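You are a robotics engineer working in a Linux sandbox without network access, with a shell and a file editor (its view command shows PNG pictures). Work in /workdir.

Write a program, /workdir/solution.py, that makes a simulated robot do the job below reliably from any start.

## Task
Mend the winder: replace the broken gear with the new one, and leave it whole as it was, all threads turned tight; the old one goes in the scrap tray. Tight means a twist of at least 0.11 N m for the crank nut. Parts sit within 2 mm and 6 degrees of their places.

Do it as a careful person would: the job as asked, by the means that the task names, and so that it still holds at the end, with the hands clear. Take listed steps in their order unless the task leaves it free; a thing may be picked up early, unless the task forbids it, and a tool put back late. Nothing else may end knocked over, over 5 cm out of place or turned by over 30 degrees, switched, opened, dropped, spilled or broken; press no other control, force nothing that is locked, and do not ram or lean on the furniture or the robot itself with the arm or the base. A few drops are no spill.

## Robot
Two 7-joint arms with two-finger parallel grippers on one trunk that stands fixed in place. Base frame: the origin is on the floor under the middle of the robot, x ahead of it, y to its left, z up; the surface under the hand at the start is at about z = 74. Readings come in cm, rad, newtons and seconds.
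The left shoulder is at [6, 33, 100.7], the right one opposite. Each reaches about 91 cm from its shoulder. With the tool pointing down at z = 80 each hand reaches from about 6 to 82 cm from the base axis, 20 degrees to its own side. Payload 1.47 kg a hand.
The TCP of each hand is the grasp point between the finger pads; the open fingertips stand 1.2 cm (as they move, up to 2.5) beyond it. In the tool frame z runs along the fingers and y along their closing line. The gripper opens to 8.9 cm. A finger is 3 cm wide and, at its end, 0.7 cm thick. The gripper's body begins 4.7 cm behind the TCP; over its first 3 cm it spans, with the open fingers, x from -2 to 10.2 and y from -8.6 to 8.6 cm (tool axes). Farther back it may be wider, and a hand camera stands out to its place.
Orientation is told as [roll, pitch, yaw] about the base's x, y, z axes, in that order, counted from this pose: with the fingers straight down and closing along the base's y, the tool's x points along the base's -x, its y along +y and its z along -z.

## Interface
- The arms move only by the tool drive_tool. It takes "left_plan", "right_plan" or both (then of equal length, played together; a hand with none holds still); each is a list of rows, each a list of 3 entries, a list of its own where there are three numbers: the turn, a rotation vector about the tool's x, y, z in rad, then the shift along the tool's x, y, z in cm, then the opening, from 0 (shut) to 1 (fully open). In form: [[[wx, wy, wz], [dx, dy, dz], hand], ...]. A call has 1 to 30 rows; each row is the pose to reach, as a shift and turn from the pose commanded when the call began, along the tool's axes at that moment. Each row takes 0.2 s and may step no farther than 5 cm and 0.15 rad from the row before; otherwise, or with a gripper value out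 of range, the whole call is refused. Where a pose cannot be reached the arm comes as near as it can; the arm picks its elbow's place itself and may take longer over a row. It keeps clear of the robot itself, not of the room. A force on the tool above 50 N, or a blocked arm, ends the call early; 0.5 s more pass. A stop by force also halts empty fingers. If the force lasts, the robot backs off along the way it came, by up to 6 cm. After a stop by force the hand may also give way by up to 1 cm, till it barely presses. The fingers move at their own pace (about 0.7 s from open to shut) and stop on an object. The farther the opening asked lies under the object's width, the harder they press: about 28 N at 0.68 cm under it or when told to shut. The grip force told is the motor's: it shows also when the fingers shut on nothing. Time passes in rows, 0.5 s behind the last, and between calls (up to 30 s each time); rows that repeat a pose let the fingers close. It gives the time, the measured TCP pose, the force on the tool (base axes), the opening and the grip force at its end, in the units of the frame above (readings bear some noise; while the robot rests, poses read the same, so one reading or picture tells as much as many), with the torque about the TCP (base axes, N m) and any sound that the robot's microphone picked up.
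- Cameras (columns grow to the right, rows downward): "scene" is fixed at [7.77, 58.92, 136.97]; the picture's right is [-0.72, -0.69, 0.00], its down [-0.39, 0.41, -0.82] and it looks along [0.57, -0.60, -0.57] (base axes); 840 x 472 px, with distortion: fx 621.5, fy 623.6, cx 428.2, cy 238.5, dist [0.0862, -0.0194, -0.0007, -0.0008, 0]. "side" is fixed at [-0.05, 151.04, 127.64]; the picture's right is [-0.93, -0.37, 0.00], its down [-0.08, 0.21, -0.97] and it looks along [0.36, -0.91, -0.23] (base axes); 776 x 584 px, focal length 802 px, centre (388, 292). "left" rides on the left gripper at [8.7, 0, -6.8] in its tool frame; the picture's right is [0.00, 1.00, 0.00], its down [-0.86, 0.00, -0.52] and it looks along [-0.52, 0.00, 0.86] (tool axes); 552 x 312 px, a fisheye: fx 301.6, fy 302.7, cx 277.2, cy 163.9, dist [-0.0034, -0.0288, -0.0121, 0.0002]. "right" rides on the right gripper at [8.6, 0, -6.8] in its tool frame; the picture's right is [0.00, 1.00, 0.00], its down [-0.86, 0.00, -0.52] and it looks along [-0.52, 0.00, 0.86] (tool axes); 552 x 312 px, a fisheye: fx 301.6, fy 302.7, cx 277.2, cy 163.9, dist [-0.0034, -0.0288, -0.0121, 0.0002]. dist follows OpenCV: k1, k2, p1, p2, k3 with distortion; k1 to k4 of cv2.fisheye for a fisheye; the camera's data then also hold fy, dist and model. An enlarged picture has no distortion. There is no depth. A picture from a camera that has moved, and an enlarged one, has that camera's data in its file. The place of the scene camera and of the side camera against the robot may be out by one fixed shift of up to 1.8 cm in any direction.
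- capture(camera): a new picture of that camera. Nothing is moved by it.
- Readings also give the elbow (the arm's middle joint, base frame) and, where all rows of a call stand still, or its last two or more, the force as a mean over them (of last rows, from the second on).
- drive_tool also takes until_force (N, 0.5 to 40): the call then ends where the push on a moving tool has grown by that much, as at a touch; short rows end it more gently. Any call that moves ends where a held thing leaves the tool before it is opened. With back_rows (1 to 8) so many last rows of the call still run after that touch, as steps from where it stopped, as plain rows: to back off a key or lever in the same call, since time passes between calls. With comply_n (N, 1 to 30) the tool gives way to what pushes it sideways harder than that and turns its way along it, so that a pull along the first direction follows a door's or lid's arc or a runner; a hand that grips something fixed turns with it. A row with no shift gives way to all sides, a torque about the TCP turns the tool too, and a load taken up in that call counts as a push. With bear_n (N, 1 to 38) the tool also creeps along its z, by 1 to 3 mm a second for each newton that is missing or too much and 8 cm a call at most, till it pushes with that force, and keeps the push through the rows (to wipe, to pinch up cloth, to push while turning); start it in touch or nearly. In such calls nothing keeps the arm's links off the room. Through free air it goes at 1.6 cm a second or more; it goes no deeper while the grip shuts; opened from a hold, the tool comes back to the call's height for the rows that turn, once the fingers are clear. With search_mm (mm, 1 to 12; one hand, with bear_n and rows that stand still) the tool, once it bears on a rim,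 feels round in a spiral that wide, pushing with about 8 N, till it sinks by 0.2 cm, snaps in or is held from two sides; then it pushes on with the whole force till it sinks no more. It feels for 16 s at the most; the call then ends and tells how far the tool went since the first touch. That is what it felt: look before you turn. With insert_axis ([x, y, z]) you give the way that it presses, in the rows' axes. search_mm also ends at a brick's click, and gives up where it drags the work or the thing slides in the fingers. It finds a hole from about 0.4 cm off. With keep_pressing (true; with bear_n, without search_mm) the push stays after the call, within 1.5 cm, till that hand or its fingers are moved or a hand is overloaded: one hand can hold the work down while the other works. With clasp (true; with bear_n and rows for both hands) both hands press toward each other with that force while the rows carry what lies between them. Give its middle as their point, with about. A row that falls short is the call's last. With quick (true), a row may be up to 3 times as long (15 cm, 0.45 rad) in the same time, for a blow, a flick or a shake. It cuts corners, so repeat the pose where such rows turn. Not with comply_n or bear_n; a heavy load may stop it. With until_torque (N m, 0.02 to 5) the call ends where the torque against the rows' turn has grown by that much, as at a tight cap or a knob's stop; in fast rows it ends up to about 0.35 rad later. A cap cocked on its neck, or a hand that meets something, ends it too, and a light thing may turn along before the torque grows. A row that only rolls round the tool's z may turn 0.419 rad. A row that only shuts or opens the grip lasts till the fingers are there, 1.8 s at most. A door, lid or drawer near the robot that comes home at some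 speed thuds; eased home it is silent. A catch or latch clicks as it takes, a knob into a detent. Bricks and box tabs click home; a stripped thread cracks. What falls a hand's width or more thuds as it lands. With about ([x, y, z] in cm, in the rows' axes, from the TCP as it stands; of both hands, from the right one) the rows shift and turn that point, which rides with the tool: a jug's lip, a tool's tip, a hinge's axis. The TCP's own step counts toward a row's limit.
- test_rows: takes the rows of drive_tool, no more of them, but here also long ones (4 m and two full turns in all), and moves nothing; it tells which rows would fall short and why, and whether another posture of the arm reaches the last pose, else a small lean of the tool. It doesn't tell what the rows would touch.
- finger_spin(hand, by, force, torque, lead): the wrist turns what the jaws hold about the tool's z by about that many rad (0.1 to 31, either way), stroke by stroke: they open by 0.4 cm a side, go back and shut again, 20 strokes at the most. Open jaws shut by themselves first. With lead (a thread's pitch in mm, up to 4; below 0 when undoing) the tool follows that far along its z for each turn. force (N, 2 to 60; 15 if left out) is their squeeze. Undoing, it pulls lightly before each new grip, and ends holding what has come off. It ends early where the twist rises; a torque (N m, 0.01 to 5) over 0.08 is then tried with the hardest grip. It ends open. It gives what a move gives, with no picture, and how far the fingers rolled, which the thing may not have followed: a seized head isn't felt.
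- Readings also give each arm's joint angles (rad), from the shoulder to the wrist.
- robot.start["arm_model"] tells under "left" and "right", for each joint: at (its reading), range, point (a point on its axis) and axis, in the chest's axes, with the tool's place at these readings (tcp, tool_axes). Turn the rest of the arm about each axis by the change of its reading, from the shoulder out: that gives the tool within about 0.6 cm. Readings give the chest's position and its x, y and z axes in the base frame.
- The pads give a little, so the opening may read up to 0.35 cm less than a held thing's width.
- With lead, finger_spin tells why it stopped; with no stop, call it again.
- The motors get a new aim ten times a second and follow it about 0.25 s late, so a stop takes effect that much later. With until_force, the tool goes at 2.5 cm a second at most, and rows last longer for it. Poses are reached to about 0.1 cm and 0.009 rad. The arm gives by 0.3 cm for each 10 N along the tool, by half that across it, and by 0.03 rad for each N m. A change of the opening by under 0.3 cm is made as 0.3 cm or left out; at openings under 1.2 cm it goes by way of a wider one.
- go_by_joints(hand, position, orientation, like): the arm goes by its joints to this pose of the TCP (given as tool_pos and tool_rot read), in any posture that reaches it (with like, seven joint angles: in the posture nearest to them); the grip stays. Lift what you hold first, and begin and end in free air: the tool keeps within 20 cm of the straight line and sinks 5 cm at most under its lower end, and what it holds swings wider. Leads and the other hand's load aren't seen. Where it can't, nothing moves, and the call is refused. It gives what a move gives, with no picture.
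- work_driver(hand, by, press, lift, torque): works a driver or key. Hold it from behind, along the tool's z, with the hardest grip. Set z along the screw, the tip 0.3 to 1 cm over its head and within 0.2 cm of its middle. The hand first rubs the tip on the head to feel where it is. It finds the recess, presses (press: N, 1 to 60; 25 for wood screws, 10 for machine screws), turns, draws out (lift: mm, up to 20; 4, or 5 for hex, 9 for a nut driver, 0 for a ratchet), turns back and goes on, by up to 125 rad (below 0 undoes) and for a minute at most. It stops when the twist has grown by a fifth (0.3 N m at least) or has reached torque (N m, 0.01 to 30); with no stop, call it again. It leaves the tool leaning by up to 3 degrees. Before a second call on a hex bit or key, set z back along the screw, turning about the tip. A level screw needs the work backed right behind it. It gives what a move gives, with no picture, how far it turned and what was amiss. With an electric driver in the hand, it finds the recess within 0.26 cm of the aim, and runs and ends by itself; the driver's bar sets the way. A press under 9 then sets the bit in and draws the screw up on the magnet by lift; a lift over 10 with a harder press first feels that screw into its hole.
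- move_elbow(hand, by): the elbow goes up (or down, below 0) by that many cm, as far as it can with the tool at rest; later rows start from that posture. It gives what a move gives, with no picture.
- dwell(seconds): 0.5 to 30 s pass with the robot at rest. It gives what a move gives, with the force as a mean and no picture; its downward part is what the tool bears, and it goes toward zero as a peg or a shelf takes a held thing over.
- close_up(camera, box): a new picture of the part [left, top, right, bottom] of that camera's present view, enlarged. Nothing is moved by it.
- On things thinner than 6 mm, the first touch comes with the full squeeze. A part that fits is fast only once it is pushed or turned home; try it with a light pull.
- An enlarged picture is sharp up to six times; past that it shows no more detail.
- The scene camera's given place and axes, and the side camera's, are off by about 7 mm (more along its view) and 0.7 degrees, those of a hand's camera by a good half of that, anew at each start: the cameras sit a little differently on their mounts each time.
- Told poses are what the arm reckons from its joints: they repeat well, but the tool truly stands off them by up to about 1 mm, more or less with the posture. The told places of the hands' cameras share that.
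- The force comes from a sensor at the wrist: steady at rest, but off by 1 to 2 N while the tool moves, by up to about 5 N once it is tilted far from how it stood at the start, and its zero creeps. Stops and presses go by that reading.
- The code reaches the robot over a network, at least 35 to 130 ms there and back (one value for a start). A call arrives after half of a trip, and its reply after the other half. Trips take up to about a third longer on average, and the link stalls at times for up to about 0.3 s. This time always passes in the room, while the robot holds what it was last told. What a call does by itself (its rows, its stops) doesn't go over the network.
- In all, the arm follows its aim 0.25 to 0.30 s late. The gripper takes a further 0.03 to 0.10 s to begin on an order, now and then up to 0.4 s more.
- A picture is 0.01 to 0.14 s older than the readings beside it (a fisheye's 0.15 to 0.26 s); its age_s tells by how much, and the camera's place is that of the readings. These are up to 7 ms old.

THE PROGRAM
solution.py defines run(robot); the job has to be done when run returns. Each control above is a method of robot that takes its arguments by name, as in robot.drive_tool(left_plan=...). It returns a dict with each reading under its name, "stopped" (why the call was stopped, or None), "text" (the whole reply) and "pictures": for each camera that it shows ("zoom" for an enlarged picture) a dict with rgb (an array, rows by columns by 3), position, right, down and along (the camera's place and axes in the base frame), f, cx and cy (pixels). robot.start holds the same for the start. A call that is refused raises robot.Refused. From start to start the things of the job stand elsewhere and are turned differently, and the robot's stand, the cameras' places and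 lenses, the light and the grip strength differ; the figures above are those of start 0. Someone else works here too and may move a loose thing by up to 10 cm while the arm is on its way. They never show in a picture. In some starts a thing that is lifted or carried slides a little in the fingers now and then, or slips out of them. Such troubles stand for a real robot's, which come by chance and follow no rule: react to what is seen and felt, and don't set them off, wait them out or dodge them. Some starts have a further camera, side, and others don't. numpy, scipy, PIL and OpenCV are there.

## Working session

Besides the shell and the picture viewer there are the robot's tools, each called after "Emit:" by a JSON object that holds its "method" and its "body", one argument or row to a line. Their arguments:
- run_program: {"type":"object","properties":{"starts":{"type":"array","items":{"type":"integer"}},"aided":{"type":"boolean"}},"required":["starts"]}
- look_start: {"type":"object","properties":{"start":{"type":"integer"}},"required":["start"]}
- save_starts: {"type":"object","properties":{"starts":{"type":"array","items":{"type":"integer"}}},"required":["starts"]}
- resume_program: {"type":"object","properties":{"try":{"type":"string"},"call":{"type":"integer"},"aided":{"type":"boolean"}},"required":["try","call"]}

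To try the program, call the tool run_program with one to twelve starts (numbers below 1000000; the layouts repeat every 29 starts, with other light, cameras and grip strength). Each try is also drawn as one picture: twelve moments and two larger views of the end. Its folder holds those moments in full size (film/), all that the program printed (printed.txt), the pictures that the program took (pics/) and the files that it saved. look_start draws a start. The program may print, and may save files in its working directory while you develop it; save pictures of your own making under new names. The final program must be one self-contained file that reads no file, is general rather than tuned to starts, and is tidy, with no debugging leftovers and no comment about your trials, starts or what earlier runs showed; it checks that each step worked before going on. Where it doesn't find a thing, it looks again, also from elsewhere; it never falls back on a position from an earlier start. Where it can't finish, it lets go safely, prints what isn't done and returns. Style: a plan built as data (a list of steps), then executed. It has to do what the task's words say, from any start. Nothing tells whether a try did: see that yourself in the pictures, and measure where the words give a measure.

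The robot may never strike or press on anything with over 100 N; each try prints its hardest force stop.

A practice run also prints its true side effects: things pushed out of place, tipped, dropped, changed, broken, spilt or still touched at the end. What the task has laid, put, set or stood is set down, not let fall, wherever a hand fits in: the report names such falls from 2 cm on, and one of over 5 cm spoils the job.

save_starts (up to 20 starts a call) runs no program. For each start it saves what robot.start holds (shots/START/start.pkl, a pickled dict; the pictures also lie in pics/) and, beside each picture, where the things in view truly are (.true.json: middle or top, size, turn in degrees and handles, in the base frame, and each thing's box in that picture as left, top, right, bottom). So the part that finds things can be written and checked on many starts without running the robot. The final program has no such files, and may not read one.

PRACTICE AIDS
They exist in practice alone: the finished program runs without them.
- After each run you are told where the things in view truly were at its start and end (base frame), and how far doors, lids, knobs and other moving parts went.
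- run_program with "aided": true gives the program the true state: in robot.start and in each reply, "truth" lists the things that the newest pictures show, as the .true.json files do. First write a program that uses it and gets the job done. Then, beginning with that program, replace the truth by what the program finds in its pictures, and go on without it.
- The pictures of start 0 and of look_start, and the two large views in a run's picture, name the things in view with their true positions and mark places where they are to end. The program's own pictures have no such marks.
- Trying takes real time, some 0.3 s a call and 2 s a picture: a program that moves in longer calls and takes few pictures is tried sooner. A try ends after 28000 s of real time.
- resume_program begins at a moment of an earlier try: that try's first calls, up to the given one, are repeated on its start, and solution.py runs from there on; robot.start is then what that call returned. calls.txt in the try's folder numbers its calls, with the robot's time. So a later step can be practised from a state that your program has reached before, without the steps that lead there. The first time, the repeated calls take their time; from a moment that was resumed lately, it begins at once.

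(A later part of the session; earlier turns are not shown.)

```bash
cd /workdir; cat src/d_hand.py; cat src/e_bench.py
```

```text
# ------------------------------------------------------------------ the hands

DOWN = pose_of(np.diag([-1.0, 1.0, -1.0]))
WIDEST = 8.88
PALM = palm_shape()


class Trouble(Exception):
    """Something went wrong that a new look and another attempt may mend."""


def yaw_and_lean(tool):
    upright = tool @ DOWN
    yaw = yaw_of(upright)
    return yaw, rotation_vector(rotation(-UP * yaw) @ upright[:3, :3])


def backed(tool, length):
    return tool @ placed(z=-length)


def between(start, end, step, turn_step=0.12):
    """Poses from just after start to end, in even steps."""
    turn = rotation_vector(start[:3, :3].T @ end[:3, :3])
    count = max(1, math.ceil(distance(start, end) / step), math.ceil(np.linalg.norm(turn) / turn_step))
    return [pose_of(start[:3, :3] @ rotation(turn * share), start[:3, 3] + (end - start)[:3, 3] * share)
            for share in np.arange(1, count + 1) / count]


class Hand:
    """One arm: its readings, the pose last commanded (aim), its camera, and what it holds."""

    def __init__(self, robot, name):
        self.robot, self.name, self.readings = robot, name, robot.start
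        self.aim, self.width = self.pose, WIDEST
        self.held, self.grasp, self.held_width = None, None, 0.0
        arm, picture = robot.start["arm_model"][name], robot.start["pictures"][name]
        self.shoulder = np.array(robot.start["chest position"]) + arm["point"][0]
        self.wrist_sign = -np.sign(np.dot(arm["axis"][6], np.array(arm["tool_axes"])[:, 2]))
        axes = Rotation.from_matrix(np.column_stack([picture["right"], picture["down"], picture["along"]]))
        self.camera = inverse(self.pose) @ pose_of(axes.as_matrix(), picture["position"])
        self.mount = np.eye(4)
        self.first_view = self.view_of(picture)

    @property
    def pose(self):
        axes = Rotation.from_euler("xyz", self.readings[self.name + "_tool_rot"]).as_matrix()
        return pose_of(axes, self.readings[self.name + "_tool_pos"]) @ DOWN

    @property
    def opening(self):
        return self.readings[self.name + "_opening"]

    @property
    def force(self):
        return np.array(self.readings[self.name + "_ft_force"])

    def azimuth(self, tool):
        x, y, _ = apply(tool, (0, 0, -27)) - self.shoulder
        return math.atan2(y, x)

    def wrist(self, tool):
        """How far the last joint stands from its lower stop at that pose; a full turn brings the upper."""
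        return (yaw_and_lean(tool)[0] - self.azimuth(tool)) % TURN

    def yaw_to(self, tool):
        """The turn about the vertical that brings the tool there without crossing the last joint's stop."""
        told = math.pi + self.wrist_sign * self.readings[self.name + "_joint angles"][6]
        now = told + wrapped(self.wrist(self.aim) - told)
        return self.wrist(tool) - now + self.azimuth(tool) - self.azimuth(self.aim)

    def reaches(self, tool):
        flange = apply(tool, (0, 0, -26.9)) - self.shoulder
        along = flange @ tool[:3, 2]
        stretch = math.hypot(along, math.sqrt(flange @ flange - along ** 2) - 7.6)
        return 26 < stretch < 63 and 0.5 < self.wrist(tool) < TURN - 0.5

    def hull(self, opening=None):
        """Points of the hand and of what it holds, in the tool's frame."""
        clouds = [PALM.cloud, finger_shape(self.opening if opening is None else opening).cloud]
        return np.vstack(clouds + ([apply(self.grasp, self.held.shape.cloud)] if self.held else []))

    def note(self, reply):
        self.readings = reply
        if self.held:
            self.held.move_to(self.pose @ self.grasp)
            if self.opening < self.held_width - 0.45 or "left the tool" in (reply["stopped"] or ""):
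                part, self.held, self.aim = self.held, None, self.pose
                part.sure = False
                raise Trouble(f"the {part.name} slipped out of the {self.name} hand")

    def play(self, poses, **options):
        steps = [inverse(self.aim) @ pose for pose in poses]
        rows = [[rotation_vector(step[:3, :3]).tolist(), step[:3, 3].tolist(), self.width / WIDEST] for step in steps]
        reply = self.robot.drive_tool(**{self.name + "_plan": rows}, **options)
        self.note(reply)
        return reply

    def press(self, poses, **options):
        """Plays poses while the arm finds its own way by feel."""
        self.play(poses, **options)
        self.aim = self.pose

    def drive(self, poses, **options):
        """Plays up to 30 poses; False if a touch ended it early."""
        start, reply = self.aim, self.play(poses, **options)
        end, pose = poses[-1], self.pose
        if reply["stopped"] and "row's line" in reply["stopped"]:
            way = unit((end - start)[:3, 3])
            line = min([start, *poses], key=lambda row: distance(row, pose))
            self.aim = pose_of(line[:3, :3], line[:3, 3] + way * (way @ (pose - line)[:3, 3]))
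        elif reply["stopped"] or "out of reach" in reply["text"] or distance(pose, end) > 1:
            self.aim = pose
            raise Trouble(f"the {self.name} arm did not get there: {reply['stopped'] or 'out of reach'}")
        elif np.linalg.norm(self.force) < 1.8:
            self.aim = pose_of(rotation(0.3 * rotation_vector(pose[:3, :3] @ end[:3, :3].T)) @ end[:3, :3],
                               0.7 * end[:3, 3] + 0.3 * pose[:3, 3])
        else:
            self.aim = end
        return not reply["stopped"]

    def follow(self, poses, **options):
        while poses:
            turned = np.cumsum([np.linalg.norm(rotation_vector(a[:3, :3].T @ b[:3, :3]))
                                for a, b in zip([self.aim, *poses], poses[:30])])
            count = int(np.sum(turned < 2.6))
            if not self.drive(poses[:count], **options):
                return False
            poses = poses[count:]
        return True

    def glide(self, goal, step=1.5, **options):
        return self.follow(between(self.aim, goal, step), **options)

    def open_to(self, width):
        if abs(width - self.width) > 0.01 or abs(width - self.opening) > 0.3:
            self.width = width
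            self.drive([self.aim])

    def let_go(self, width):
        self.held = None
        self.open_to(width)

    def spin(self, **options):
        reply = self.robot.finger_spin(hand=self.name, **options)
        self.note(reply)
        self.aim, self.width = self.pose, self.opening
        return reply["stopped"] or ""

    def view_of(self, picture):
        return View(picture, self.pose @ self.camera, self.mount, Body(finger_shape(self.opening), self.pose))

    def picture(self, points=None):
        """A new picture, enlarged on the given points."""
        if points is None:
            reply = self.robot.capture(camera=self.name)
        else:
            lens = self.first_view
            pixels = lens.project(apply(lens.told @ inverse(self.pose @ self.camera), points))
            limits = np.array(lens.rgb.shape[1::-1])
            low, high = np.clip(pixels.min(axis=0) - 12, 0, limits), np.clip(pixels.max(axis=0) + 12, 0, limits)
            size = np.minimum(np.clip((high - low).max(), 120, 420), limits)
            corner = np.clip((low + high - size) / 2, 0, limits - size)
            reply = self.robot.close_up(camera=self.name, box=[int(v) for v in (*corner, *(corner + size))])
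        return self.view_of(reply["pictures"][self.name if points is None else "zoom"])


# ------------------------------------------------------------------ the room

class Terrain:
    """The height of everything known on the table; behind the board it rises, as the leaflet does."""

    CELL = 0.4
    GRID = np.dstack(np.meshgrid(np.arange(0, 120, CELL), np.arange(-90, 90, CELL)))

    def __init__(self, board, bodies):
        behind = (self.GRID - board.pose[:2, 3]) @ board.pose[:2, 1] - 16.5
        ramp = board.pose[2, 3] + np.clip(1.9 * behind, 0, 30)
        tops = np.zeros(ramp.shape, np.float32)
        solids = [apply(body.pose, corners) for body in [board, *bodies] for corners, _ in body.shape.solids]
        for corners in sorted(solids, key=lambda corners: corners[:, 2].max()):
            cv2.fillConvexPoly(tops, cv2.convexHull(self.cells(corners)), float(corners[:, 2].max()))
        self.heights = {0: np.maximum(tops, ramp).astype(np.float32)}

    def cells(self, points):
        cells = np.round((points[..., :2] - self.GRID[0, 0]) / self.CELL)
        return np.clip(cells, 0, np.array(self.GRID.shape[1::-1]) - 1).astype(np.int32)

    def height(self, points, margin=0.0):
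        """The greatest height within margin of each point."""
        reach = round(margin / self.CELL)
        if reach not in self.heights:
            disc = cv2.getStructuringElement(cv2.MORPH_ELLIPSE, (2 * reach + 1, 2 * reach + 1))
            self.heights[reach] = cv2.dilate(self.heights[0], disc)
        cells = self.cells(np.asarray(points))
        return self.heights[reach][cells[..., 1], cells[..., 0]]

    def clearance(self, points, margin=1.2):
        return float(np.min(points[:, 2] - self.height(points, margin)))

    def above(self, tool, hull, gap=0.9, least=0.0):
        """The tool's pose raised till the hull clears everything by gap."""
        return raised(tool, max(least, gap - self.clearance(apply(tool, hull))))

    def route(self, hand, goal):
        """Poses from the hand's aim to goal that pass over everything, and no higher than they must."""
        start, hull, step = hand.aim, hand.hull(), 2.2 if hand.held else 3.5
        (yaw, lean), (_, goal_lean), turn = yaw_and_lean(start), yaw_and_lean(goal), hand.yaw_to(goal)
        count = math.ceil(max(1, distance(start, goal) / step, (abs(turn) + np.linalg.norm(goal_lean - lean)) / 0.12))
        line = [pose_of(rotation(UP * (yaw + turn * share)) @ rotation(lean + (goal_lean - lean) * share),
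                        start[:3, 3] + (goal - start)[:3, 3] * share) @ DOWN for share in np.linspace(0, 1, count + 1)]
        needed = [self.above(pose, hull, gap=0.8)[2, 3] for pose in line]
        poses = [start]
        for i, pose in enumerate(line):
            height = min(max(needed[:i + 2]), max(needed[max(i - 1, 0):]))
            if i or height > start[2, 3] + 0.1:
                poses += between(poses[-1], raised(pose, height - pose[2, 3]), step + 0.3, 0.125)
        return poses[1:] + between(poses[-1], goal, step)


# ------------------------------------------------------------------ the things on the table

TABLE = 74.0
RESTING = (0.5, 0.5, 0.01, 0.001, 0.001, 0.2)
LOOSE = (0.5, 0.5, 0.3, 0.1, 0.1, 0.2)
IN_HAND = (0.1, 0.03, 0.1, 0.01, 0.05, 0.01)

# Where the fingertips go on a part, in how many equal ways, and the openings on, before and under it.
Grip = collections.namedtuple("Grip", "x height yaw ways width spread squeeze")


class Part(Body):
    """A thing of the job. It looks the same after a turn by period (0 if round). On the winder its
    foot lies at seat, and it is free of its guides once the foot is above entry."""

    def __init__(self, name, shape, period, teeth=0, seat=(0, 0, 0), entry=0.0, grip=None):
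        super().__init__(shape)
        self.name, self.period, self.teeth, self.entry, self.grip = name, period, teeth, entry, grip
        self.seat = placed(*seat)
        self.found = self.sure = False

    def attempt(self, pose, sigma, axes=None):
        """A copy to be fitted from pose; a round part keeps its turn about its own axis."""
        return self.trial(pose, sigma if self.period else (*sigma[:5], 1e-4), pose[:3, :3] if axes is None else axes)

    def grasps(self):
        """The tool's poses in the part's frame, each with its pitch about the closing line."""
        grip = self.grip
        for pitch in (0, 0.2, -0.2, 0.35, -0.35, 0.5, -0.5):
            for way in range(grip.ways):
                tips = placed(grip.x, 0, grip.height + 1.1 * math.tan(abs(pitch)), grip.yaw + way * TURN / grip.ways)
                yield backed(tips @ DOWN @ pose_of(rotation([0, pitch, 0])), tip_length(grip.width)), abs(pitch)


class Bench:
    """What is known of the board and the things on it. The parts on the winder ride on its base."""

    def __init__(self):
        gear = dict(period=TURN / 4, teeth=32, seat=(0, 0, 1.85), entry=6.5, grip=Grip(0, 2.15, 0, 4, 1.41, 3.2, 0.6))
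        self.parts = {part.name: part for part in [
            Part("winder", base_shape(), TURN),
            Part("scrap tray", tray_shape(), TURN / 2),
            Part("idler", idler_shape(), TURN / 16, seat=(IDLER_X, 0, 1.85)),
            Part("pinion", pinion_shape(), TURN / 4, teeth=12, seat=(PINION_X, 0, 1.85)),
            Part("broken gear", gear_shape(), **gear),
            Part("new gear", gear_shape(), **gear),
            Part("guard", guard_shape(), TURN, seat=(0, 0, 3.05), entry=6.5,
                 grip=Grip(-4.79, 0.65, TURN / 4, 2, 1.01, 2.8, 0.0)),
            Part("crank", crank_shape(), TURN, seat=(0, 0, 3.78), entry=6.5, grip=Grip(3.1, 0.25, 0, 2, 1.76, 3.6, 1.0)),
            Part("nut", nut_shape(), 0, seat=(0, 0, 5.35), entry=6.5, grip=Grip(0, 0.28, 0, 12, 2.04, 3.4, 1.4)),
            Part("cone", cone_shape(), 0, seat=(PINION_X, 0, 3.78), entry=5.2, grip=Grip(0, 5.45, 0, 12, 3.59, 6.0, 2.6))]}
        self.board = Body(board_shape(), placed(60, 0, TABLE, -TURN / 4), (2, 2, 0.02, 0.001, 0.001, 0.2))
        self.base, self.tray = self.parts["winder"], self.parts["scrap tray"]
        for part in self.parts.values():
            if part.seat[2, 3] and part.name != "new gear":
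                part.move_to(part.seat)
                self.mount(part)
                part.found = part.sure = True

    def mount(self, part):
        self.unmount(part)
        self.base.riders.append(part)

    def unmount(self, part):
        self.base.riders = [rider for rider in self.base.riders if rider is not part]

    def others(self, *parts):
        """The found things but these, each standing for itself alone."""
        left_out = [member for part in parts if part for member in part.members()]
        return [Body(part.shape, part.pose) for part in self.parts.values() if part.found and part not in left_out]

    def terrain(self, *without):
        return Terrain(self.board, self.others(*without))

    def on_board(self, points, margin=0.0):
        x, y, _ = np.abs(apply(inverse(self.board.pose), points)).T
        return (x < 33 - margin) & (y < 12 - margin)

    def before_leaflet(self, grid):
        return (grid - self.board.pose[:2, 3]) @ self.board.pose[:2, 1] < 17

    def in_tray(self, part):
        x, y, z = apply(inverse(self.tray.pose), part.pose[:3, 3])
        return self.tray.found and part is not self.tray and max(abs(x), abs(y)) < 5.5

    def resting(self, part, pose):
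        """That pose laid flat on the tray, the board or the table, whichever lies under its middle."""
        flat = part.trial(levelled(pose))
        middle = flat.middle()
        level = self.board.pose[2, 3] + 0.8 * self.on_board(middle)
        if part is not self.tray and self.in_tray(flat):
            level = self.tray.pose[2, 3] + 0.4
        return placed(*pose[:2, 3], level, yaw_of(pose))

    def seats(self, part):
        """The poses in which the part sits on the winder, its first one first."""
        seat = self.base.pose @ part.seat
        wheel = {"new gear": "idler", "crank": "new gear", "cone": "pinion"}.get(part.name)
        if wheel:
            turn = yaw_of(inverse(self.base.pose) @ self.parts[wheel].pose)
            turn, period = (-turn / 2, TURN / 32) if wheel == "idler" else (turn, TURN / 4)
            seat = seat @ placed(yaw=wrapped(turn - yaw_of(part.seat), period))
        ways = {"new gear": 4, "cone": 4, "nut": 12}.get(part.name, 1)
        return [seat @ placed(yaw=way * TURN / ways) for way in range(ways)]

    def off_seat(self, part):
        """How far the part lies from its seat: sideways, upwards, and by its tilt."""
        relative = inverse(self.base.pose @ part.seat) @ part.pose
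        return math.hypot(*relative[:2, 3]), relative[2, 3], tilt_of(relative)

    def is_seated(self, part):
        sideways, upwards, tilt = self.off_seat(part)
        return sideways < 0.2 and abs(upwards) < 0.17 and tilt < 0.1

    def spots(self, part):
        """Free places to lay the part down, the handiest first."""
        terrain, table = self.terrain(part), self.board.pose[2, 3]
        outline = Body(part.shape).corners()
        middle = placed(*-(outline.min(axis=0) + outline.max(axis=0))[:2] / 2)
        yaws = [yaw_of(part.pose)] + [yaw_of(self.board.pose) + k * TURN / 4 for k in range(4) if part.period == TURN]
        tall = [other for other in self.parts.values() if other.found and other is not part
                and other not in self.base.members() and "cone" in (part.name, other.name)]
        options = []
        for place in apply(self.board.pose, [(x, y, 0) for x in range(-32, 33, 2) for y in range(-26, 11, 2)]):
            if all(np.linalg.norm((other.middle() - place)[:2]) > 15 for other in tall):
                options += [(np.linalg.norm((place - self.base.middle())[:2]) + 9 * (not self.on_board(place))
                             + 2 * abs(wrapped(yaw - yaws[0])), placed(*place, yaw) @ middle) for yaw in yaws]
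        for _, pose in sorted(options, key=lambda option: option[0]):
            points = apply(pose, part.shape.cloud)
            lift = 0.8 * self.on_board(points, 0.5).all()
            if terrain.height(points, 1.2).max() < table + lift + 0.1 and terrain.height(points, 2.8).max() < table + 0.9:
                yield raised(pose, lift)
```

```bash
cd /workdir; cat src/f_job.py
```

```text
# ------------------------------------------------------------------ looking

NEAR, FAR = 17.5, 30.0


class Lookout:
    """Moves the hands about over the bench, and finds things with their cameras."""

    def __init__(self, robot):
        self.hands = [Hand(robot, "left"), Hand(robot, "right")]
        self.bench = Bench()
        self.active, self.calibrated = None, []

    def withdraw(self, hand):
        side = math.copysign(5, hand.shoulder[1])
        poses = [placed(*(hand.shoulder + (32, side, 0)), yaw) @ DOWN for yaw in np.arange(0, TURN, TURN / 12)]
        goal = min(filter(hand.reaches, poses), key=lambda pose: abs(hand.yaw_to(pose)))
        if distance(hand.aim, goal) > 2:
            hand.follow(self.bench.terrain(hand.held).route(hand, goal))

    def travel(self, hand, goal):
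        """Takes the hand to goal over everything, once the other hand is out of the way."""
        if self.active is not hand:
            self.withdraw(self.hands[hand is self.hands[0]])
            self.active = hand
        hand.follow(self.bench.terrain(hand.held).route(hand, goal) + [goal])

    def viewpoint(self, point, span, earlier=(), hands=None):
        """The handiest hand and pose to see a point from that far, and from another side than earlier."""
        terrain, options = self.bench.terrain(), []
        for hand in hands or self.hands:
            outwards = unit(np.cross(point - hand.shoulder, UP))
            for lean in (0, 0.3, 0.55):
                for yaw in yaw_and_lean(hand.aim)[0] + np.arange(0, TURN, TURN / 24):
                    tool = pose_of(rotation(outwards * lean)) @ placed(yaw=yaw) @ DOWN
                    camera = tool @ hand.camera
                    tool[:3, 3] = point - camera[:3, 2] * span - camera[:3, 3]
                    alike = sum(max(0, 0.6 - np.linalg.norm(unit(point - view.eye) - camera[:3, 2])) for view in earlier)
                    options.append((5 * lean + 0.4 * abs(hand.yaw_to(tool)) + 20 * alike
                                    + 2 * (hand is not (self.active or self.hands[0])), hand, tool))
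        for _, hand, tool in sorted(options, key=lambda option: option[0]):
            clear = terrain.above(tool, hand.hull(), gap=2.0)
            if distance(clear, tool) < 4 and hand.reaches(clear):
                return hand, clear
        raise Trouble("no hand can look there")

    def look_at(self, body, earlier=(), hands=None):
        corners = body.corners()
        span = min(NEAR + 0.35 * np.ptp(corners, axis=0).max(), FAR) - 1
        hand, tool = self.viewpoint(body.middle(), span, earlier, hands)
        self.travel(hand, tool)
        return hand.picture(corners)

    def calibrate(self, hand, part):
        """Finds how the camera sits on the hand, from its fingers and from three sides of a part."""
        hand.open_to(5.0)
        views = []
        for _ in range(3):
            views.append(self.look_at(part, views, [hand]))
        views.append(hand.picture(apply(hand.pose, [(x, y, z) for x in (-2, 2) for y in (-4, 4) for z in (-1, 3)])))
        best = self.best_fit(part, views[:1], True)
        best.sigma = LOOSE if part.grip else (0.5, 0.5, 0.3, 0.001, 0.001, 0.2)
        fit([best], views, self.bench.others(part), (0.7, 0.5, 0.35, 0.25, 0.18, 0.12, 0.07, 0.05), hand.mount)
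        if best.score < 0.45:
            hand.mount[:] = np.eye(4)
            return False
        part.move_to(best.pose)
        self.calibrated.append(hand)
        return True

    def best_fit(self, part, views, thorough):
        """A copy of the part that fits the pictures best, at or (if thorough) near its present pose."""
        others = self.bench.others(part)

        def fitted(poses, sigma):
            copies = [part.attempt(pose, sigma) for pose in poses]
            for copy in copies:
                fit([copy], views, others)
            return max(copies, key=lambda copy: copy.score)

        starts = [part.pose] + [pose for _, pose in (search(part, views, 2.5, part.period, 3) if thorough else [])]
        if part.grip and self.bench.off_seat(part)[0] < 2:
            seat = self.bench.base.pose @ part.seat
            starts.append(seat @ placed(yaw=yaw_of(inverse(seat) @ part.pose)))
        best = fitted(starts, LOOSE)
        if part.teeth and thorough:
            best = fitted([best.pose @ placed(yaw=k * TURN / part.teeth) for k in range(part.teeth // 4)], LOOSE)
        rest = self.bench.resting(part, best.pose)
        if distance(rest, best.pose) < 1.2:
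            flat = fitted([rest], RESTING)
            best = flat if flat.score > best.score - 0.05 else best
        return best

    def inspect(self, part):
        """Looks closely at where the part should be; True if it is there."""
        views = [self.look_at(part)]
        best = self.best_fit(part, views, not part.found)
        if self.active not in self.calibrated:
            if best.score < 0.35:
                return False
            part.move_to(best.pose)
            return self.calibrate(self.active, part)
        if best.score < 0.55 or tilt_of(best.pose) > 0.02:
            views.append(self.look_at(part, views, [self.active]))
            best = self.best_fit(part, views, True)
        if best.score > 0.45:
            part.move_to(best.pose)
        return best.score > 0.45

    def sightings(self, part, views, centre, span):
        """Likely poses of the part within span of centre."""
        guess = part.trial(self.bench.resting(part, placed(*(part.pose[:3, 3] + centre - part.middle()), yaw_of(part.pose))))
        taken = [other.pose for other in self.bench.others(part) if len(other.shape.lines) == len(part.shape.lines)]
        for merit, pose in search(guess, views, span, part.period, 3, self.bench.before_leaflet):
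            if merit > 0.25 and all(distance(pose, other) > 3 for other in taken):
                yield self.bench.resting(part, pose)

    def locate(self, part):
        """Finds the part: where it was, or else anywhere on and about the board."""
        bench = self.bench
        if part.found and self.inspect(part):
            part.sure = True
            return
        part.found, last = False, part.pose.copy()
        tiles = apply(bench.board.pose, [(x, y, 1) for x in range(-36, 37, 18) for y in (8, -8, -22)])
        for tile in sorted([last[:3, 3], *tiles], key=lambda tile: np.linalg.norm(tile - last[:3, 3])):
            try:
                hand, tool = self.viewpoint(tile, FAR)
            except Trouble:
                continue
            self.travel(hand, tool)
            hand.open_to(WIDEST)
            view = hand.picture(tile + at_height(square(22), 0))
            for pose in self.sightings(part, [view], tile, 10):
                part.move_to(pose)
                if self.best_fit(part, [view], False).score > 0.35 and self.inspect(part):
                    part.found = part.sure = True
                    return
        part.move_to(last)
        raise Trouble(f"the {part.name} is nowhere to be seen")

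    def survey(self):
        """Finds the board, the winder, the tray and the new gear."""
        bench, board = self.bench, self.bench.board
        views = [hand.first_view for hand in self.hands]
        for centre in [(58, 15, TABLE), (58, -15, TABLE), None]:
            pose = search(board, views, 28, TURN / 2, 1)[0][1]
            found = board.trial(pose @ placed(yaw=TURN / 2 * (pose[0, 1] < 0)), board.sigma)
            fit([found], views, reaches=(1.5, 1.0, 0.6))
            if found.score > 0.15:
                break
            if centre is None:
                raise Trouble("the board is nowhere to be seen")
            hand, tool = self.viewpoint(np.array(centre), FAR + 8)
            self.travel(hand, tool)
            views.append(hand.picture())
        board.move_to(found.pose)
        for part in (bench.base, bench.tray):
            part.move_to(raised(board.pose, 0.8))
            part.move_to(next(self.sightings(part, views, board.middle(), 33), part.pose))
            part.found = True
        self.locate(bench.base)
        board.move_to(placed(*board.pose[:2, 3], bench.base.pose[2, 3] - 0.8, yaw_of(board.pose)))
        self.locate(bench.tray)
        gear, taken = bench.parts["new gear"], bench.terrain()
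        gear.move_to(search(Body(blurred_gear_shape(), raised(board.pose, 0.8)), views, 40, 0, 1, lambda grid: (
            bench.before_leaflet(grid) & (taken.height(grid, 2.0) < board.pose[2, 3] + 1)))[0][1])
        self.locate(gear)


# ------------------------------------------------------------------ mending

ATTEMPTS = 6
TIGHT = 0.17


class Mender(Lookout):
    """Takes parts off the winder and puts them on."""

    def admits(self, hand, tool, part, terrain, fingers=True):
        """Whether the hand can stand at that pose with its fingers spread about the part."""
        return (hand.reaches(tool) and hand.reaches(raised(tool, 4))
                and terrain.clearance(apply(tool, PALM.cloud), 0.8) > 0.5
                and (not fingers or terrain.clearance(apply(tool, finger_shape(part.grip.spread).cloud), 0) > -0.1))

    def choose_grasp(self, part, goals):
        """The hand and grasp to take the part with, and the goal (if any) that it then reaches."""
        terrain, options = self.bench.terrain(part), []
        loose = part not in self.bench.base.riders
        for hand in self.hands:
            for grasp, pitch in part.grasps():
                tool = part.pose @ grasp
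                if self.admits(hand, tool, part, terrain, loose):
                    cost = 10 * pitch + 0.2 * abs(hand.yaw_to(tool)) + 1.5 * (hand is not self.active)
                    options.append((cost + 20, hand, grasp, None))
                    for rank, goal in enumerate(goals if pitch < 0.3 else []):
                        if self.admits(hand, goal @ grasp, part, terrain, False):
                            turn = abs(hand.wrist(goal @ grasp) - hand.wrist(tool))
                            options.append((cost + 0.5 * turn + 0.5 * min(rank, 1), hand, grasp, goal))
        if not options:
            raise Trouble(f"no hand can get at the {part.name}")
        return min(options, key=lambda option: option[0])[1:]

    def approach(self, hand, part, grasp):
        """Brings the spread fingers down about the part, after a last look from just above it."""
        bench = self.bench
        hand.open_to(part.grip.spread)
        terrain = bench.terrain()
        self.travel(hand, terrain.above(backed(part.pose @ grasp, 4.5), hand.hull(), gap=0.3))
        target = bench.base if part in bench.base.riders else part
        best = self.best_fit(target, [hand.picture(target.corners())], False)
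        if best.score < 0.45 or hand not in self.calibrated:
            target.sure = False
            raise Trouble(f"the {target.name} is not where it was")
        target.move_to(best.pose)
        tool = part.pose @ grasp
        hand.glide(backed(tool, 3.5))
        if not hand.glide(tool, 0.35, until_force=5):
            raise Trouble(f"the fingers met something above the {part.name}")

    def close_on(self, hand, part):
        hand.open_to(part.grip.squeeze)
        if abs(hand.opening - part.grip.width) > 0.35:
            raise Trouble(f"the fingers did not close on the {part.name}")
        self.take_hold(hand, part)

    def take_hold(self, hand, part):
        grasp = inverse(hand.pose) @ part.pose
        grasp[1, 3] -= apply(grasp, (part.grip.x, 0, part.grip.height))[1]
        hand.held, hand.grasp, hand.held_width = part, grasp, hand.opening

    def lift(self, hand, part):
        """Draws the held part straight up, clear of its guides."""
        bench = self.bench
        over = math.hypot(*(part.pose - bench.base.pose @ part.seat)[:2, 3]) < 1
        rise = bench.base.pose[2, 3] + part.entry + 0.8 - part.pose[2, 3] if over else 1.0
        bench.unmount(part)
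        if not hand.glide(raised(hand.aim, max(rise, 0.3)), 0.4, until_force=20):
            raise Trouble(f"the {part.name} is stuck")

    def see_held(self, hand, *landmarks):
        """Finds how the part lies in the fingers, and in the same picture where the landmarks are."""
        part = hand.held
        view = hand.picture(np.vstack([body.corners() for body in (part, *landmarks)]))
        others = self.bench.others(part)
        best, tips = None, hand.pose @ placed(z=tip_length(hand.opening) - 0.5)
        for pitch, slide in [(0, 0), (0, 0.4), (0.15, 0), (-0.15, 0), (0.3, 0.2), (-0.3, 0.2), (0.5, 0.2), (-0.5, 0.2)]:
            pose = tips @ pose_of(rotation([0, pitch, 0]), (0, 0, slide)) @ inverse(tips) @ part.pose
            copy = part.attempt(pose, IN_HAND, hand.pose[:3, :3])
            fit([copy], [view], others)
            best = copy if best is None or copy.score > best.score + 0.03 else best
            if best.score > 0.55:
                break
        if best.score > 0.35:
            part.move_to(best.pose)
            hand.grasp = inverse(hand.pose) @ part.pose
        for landmark in landmarks:
            copy = self.best_fit(landmark, [view], False)
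            if copy.score < 0.4:
                landmark.sure = False
                raise Trouble(f"the {landmark.name} is not where it was")
            landmark.move_to(copy.pose)

    def release(self, hand, part):
        """Opens the fingers and draws them back from the part."""
        part.sure = False
        hand.let_go(part.grip.spread)
        hand.glide(backed(hand.aim, 1.0), 0.5)
        hand.glide(raised(hand.aim, 3.5))

    def lay(self, hand, goal, *landmarks):
        """Sets the held part down at goal, which may ride on a landmark."""
        part = hand.held
        terrain = self.bench.terrain(part)
        self.travel(hand, terrain.above(raised(goal, 1.5) @ inverse(hand.grasp), hand.hull()))
        before = [landmark.pose for landmark in landmarks]
        self.see_held(hand, *landmarks)
        for landmark, pose in zip(landmarks, before):
            goal = landmark.pose @ inverse(pose) @ goal
        hand.glide(raised(goal, part.pose[2, 3] - goal[2, 3]) @ inverse(hand.grasp))
        if hand.glide(raised(goal, 0.7) @ inverse(hand.grasp), 0.4, until_force=4):
            if hand.glide(raised(goal, -0.5) @ inverse(hand.grasp), 0.12, until_force=2.5):
                raise Trouble(f"nothing bears the {part.name} there")
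        if part.pose[2, 3] > goal[2, 3] + 0.7:
            raise Trouble(f"something is in the way of the {part.name}")
        self.release(hand, part)

    def park(self, hand):
        """Lays the held part on a free spot from which a hand that reaches the winder can take it."""
        part, bench = hand.held, self.bench
        terrain = bench.terrain(part)
        upright = [grasp for grasp, pitch in part.grasps() if not pitch]
        fitters = [other for other in self.hands
                   if any(other.reaches(raised(seat, 6) @ grasp) for seat in bench.seats(part) for grasp in upright)]
        for spot in bench.spots(part):
            for turn in np.arange(0, TURN, TURN / 4) if part.period != TURN else [0]:
                goal = spot @ placed(yaw=turn)
                if (self.admits(hand, goal @ inverse(hand.grasp), part, terrain)
                        and any(self.admits(other, goal @ grasp, part, terrain) for other in fitters or [hand] for grasp in upright)):
                    return self.lay(hand, goal)
        raise Trouble(f"there is no room for the {part.name}")

    def line_up(self, hand):
        """Holds the part just above its guides; gives its seat."""
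        part, bench = hand.held, self.bench
        clear = part.entry - part.seat[2, 3] + 0.8
        seats = [seat for seat in bench.seats(part) if hand.reaches(seat @ inverse(hand.grasp))]
        if not seats:
            raise Trouble(f"the {part.name} lies badly in the fingers")
        seat = min(seats, key=lambda seat: abs(hand.yaw_to(seat @ inverse(hand.grasp))))
        self.travel(hand, raised(seat, clear) @ inverse(hand.grasp))
        for _ in range(3):
            self.see_held(hand, bench.base)
            seat = min(bench.seats(part), key=lambda other: abs(yaw_of(inverse(seat) @ other)))
            error = inverse(raised(seat, clear)) @ part.pose
            if np.linalg.norm(error[:3, 3]) < 0.25 and np.linalg.norm(rotation_vector(error[:3, :3])) < 0.03:
                break
            hand.glide(raised(seat, clear) @ inverse(hand.grasp), 0.5)
            hand.drive([hand.aim])
        return seat

    def insert(self, hand):
        """Slides the held part down its guides onto its seat."""
        part = hand.held
        seat = self.line_up(hand)
        for _ in range(4):
            hand.glide(raised(seat, -0.4) @ inverse(hand.grasp), 0.15, until_force=3)
            if self.bench.off_seat(part)[1] < 0.15:
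                return self.release(hand, part)
            hand.press([hand.aim], bear_n=6, search_mm=2)
            if self.bench.off_seat(part)[1] < 0.15:
                return self.release(hand, part)
        raise Trouble(f"the {part.name} does not go home")

    def review(self, part):
        """Makes sure of where the part is, and of whether it sits on the winder."""
        bench = self.bench
        if not bench.base.sure:
            self.locate(bench.base)
        if part.sure:
            return
        bench.unmount(part)
        if part.grip and bench.off_seat(part)[0] < 2:
            views = [self.look_at(bench.base)]
            views.append(self.look_at(bench.base, views, [self.active]))
            base, best = self.best_fit(bench.base, views, False), self.best_fit(part, views, False)
            if min(base.score, best.score) > 0.45:
                bench.base.move_to(base.pose)
                part.move_to(best.pose)
                part.sure = True
        if not part.sure:
            self.locate(part)
        if bench.is_seated(part):
            bench.mount(part)

    def is_aside(self, part):
        terrain = self.bench.terrain(part)
        return terrain.height(apply(part.pose, part.shape.cloud), 0.4).max() < self.bench.board.pose[2, 3] + 0.9

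    def pick(self, part, goals):
        hand, grasp, goal = self.choose_grasp(part, goals)
        self.approach(hand, part, grasp)
        self.close_on(hand, part)
        self.lift(hand, part)
        return hand, goal

    def take_off(self, part):
        if self.is_aside(part):
            return True
        self.park(self.pick(part, [])[0])

    def scrap(self, part):
        bench = self.bench
        if not bench.tray.sure:
            self.locate(bench.tray)
        if bench.in_tray(part) and tilt_of(part.pose) < 0.06:
            return True
        middle = bench.tray.pose[:3, 3] + 0.4 * UP
        hand, goal = self.pick(part, [placed(*middle, yaw_of(part.pose) + k * TURN / 8) for k in range(8)])
        self.park(hand) if goal is None else self.lay(hand, goal, bench.tray)

    def put_on(self, part):
        if part in self.bench.base.riders:
            return True
        hand, goal = self.pick(part, self.bench.seats(part))
        self.park(hand) if goal is None else self.insert(hand)

    def recentre(self, hand, nut):
        """Sets the open fingers level about the nut's axis, at their present height."""
        axis = self.bench.base.pose @ nut.seat
        hand.glide(placed(*axis[:2, 3], hand.pose[2, 3], yaw_and_lean(hand.aim)[0]) @ DOWN)

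    def unscrew(self, nut):
        sideways, upwards, _ = self.bench.off_seat(nut)
        if sideways > 0.3 or upwards > 1.3:
            return self.take_off(nut)
        hand, grasp, _ = self.choose_grasp(nut, [])
        self.approach(hand, nut, grasp)
        for _ in range(8):
            if "come off" in hand.spin(by=-2 * TURN, force=25, lead=-1.0):
                break
            self.recentre(hand, nut)
        else:
            raise Trouble("the nut does not come off")
        nut.move_to(levelled(hand.pose @ inverse(grasp)))
        hand.width = nut.grip.squeeze
        self.take_hold(hand, nut)
        self.lift(hand, nut)
        self.park(hand)

    def screw(self, nut):
        if nut in self.bench.base.riders and self.tight:
            return True
        hand, goal = self.pick(nut, self.bench.seats(nut))
        if goal is None:
            return self.park(hand)
        seat = self.line_up(hand)
        hand.glide(seat @ inverse(hand.grasp), 0.12, until_force=2.5)
        hand.held, nut.sure = None, False
        for _ in range(6):
            self.tight = "torque asked for" in hand.spin(by=2 * TURN, force=25, lead=1.0, torque=TIGHT)
            if self.tight:
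                break
            self.recentre(hand, nut)
        nut.move_to(seat)
        self.release(hand, nut)

    def study_wheels(self, _):
        """Finds how the two small wheels stand, which the new gear and the cone have to meet."""
        bench = self.bench
        views = [self.look_at(bench.base)]
        bench.base.move_to(self.best_fit(bench.base, views, False).pose)
        for wheel in (bench.parts["idler"], bench.parts["pinion"]):
            copies = [wheel.attempt(wheel.pose @ placed(yaw=turn), (0.03, 0.03, 0.01, 0.001, 0.001, 0.2))
                      for turn in np.arange(0, wheel.period, 0.13)]
            for copy in copies:
                fit([copy], views, bench.others(wheel), (0.15, 0.1, 0.07, 0.05))
            wheel.move_to(max(copies, key=lambda copy: copy.score).pose)
        return True

    def recover(self):
        """Brings the hands back to being empty and clear."""
        for hand in self.hands:
            if hand.held:
                self.lift(hand, hand.held)
                self.park(hand)
            elif hand is self.active:
                hand.open_to(max(hand.opening, 3.2))
                hand.glide(self.bench.terrain().above(hand.aim, hand.hull()), 1.0)

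    def carry_out(self, action, name):
        """Repeats a step's action till a look shows that it is done."""
        part = self.bench.parts[name]
        for _ in range(ATTEMPTS):
            try:
                self.recover() if any(hand.held for hand in self.hands) else None
                self.review(part)
                if action(self, part):
                    return
            except Trouble as trouble:
                print(f"{trouble}; looking again")
                part.sure = False
                self.recover()
        raise Trouble(f"no attempt with the {name} worked")


PLAN = [
    ("take the cone off", Mender.take_off, "cone"),
    ("unscrew the crank nut", Mender.unscrew, "nut"),
    ("take the crank off", Mender.take_off, "crank"),
    ("take the guard off", Mender.take_off, "guard"),
    ("lay the broken gear in the scrap tray", Mender.scrap, "broken gear"),
    ("see how the small wheels stand", Mender.study_wheels, "winder"),
    ("put the new gear on", Mender.put_on, "new gear"),
    ("put the guard on", Mender.put_on, "guard"),
    ("put the crank on", Mender.put_on, "crank"),
    ("screw the crank nut tight", Mender.screw, "nut"),
    ("put the cone on", Mender.put_on, "cone"),
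]


def run(robot):
    mender, done = Mender(robot), 0
    try:
        mender.survey()
        for _, action, name in PLAN:
            mender.carry_out(action, name)
            done += 1
    except (Trouble, robot.Refused) as trouble:
        print(f"Stopped: {trouble}. Not done: {', '.join(text for text, _, _ in PLAN[done:])}.")
    for hand in mender.hands:
        mender.withdraw(hand)
```

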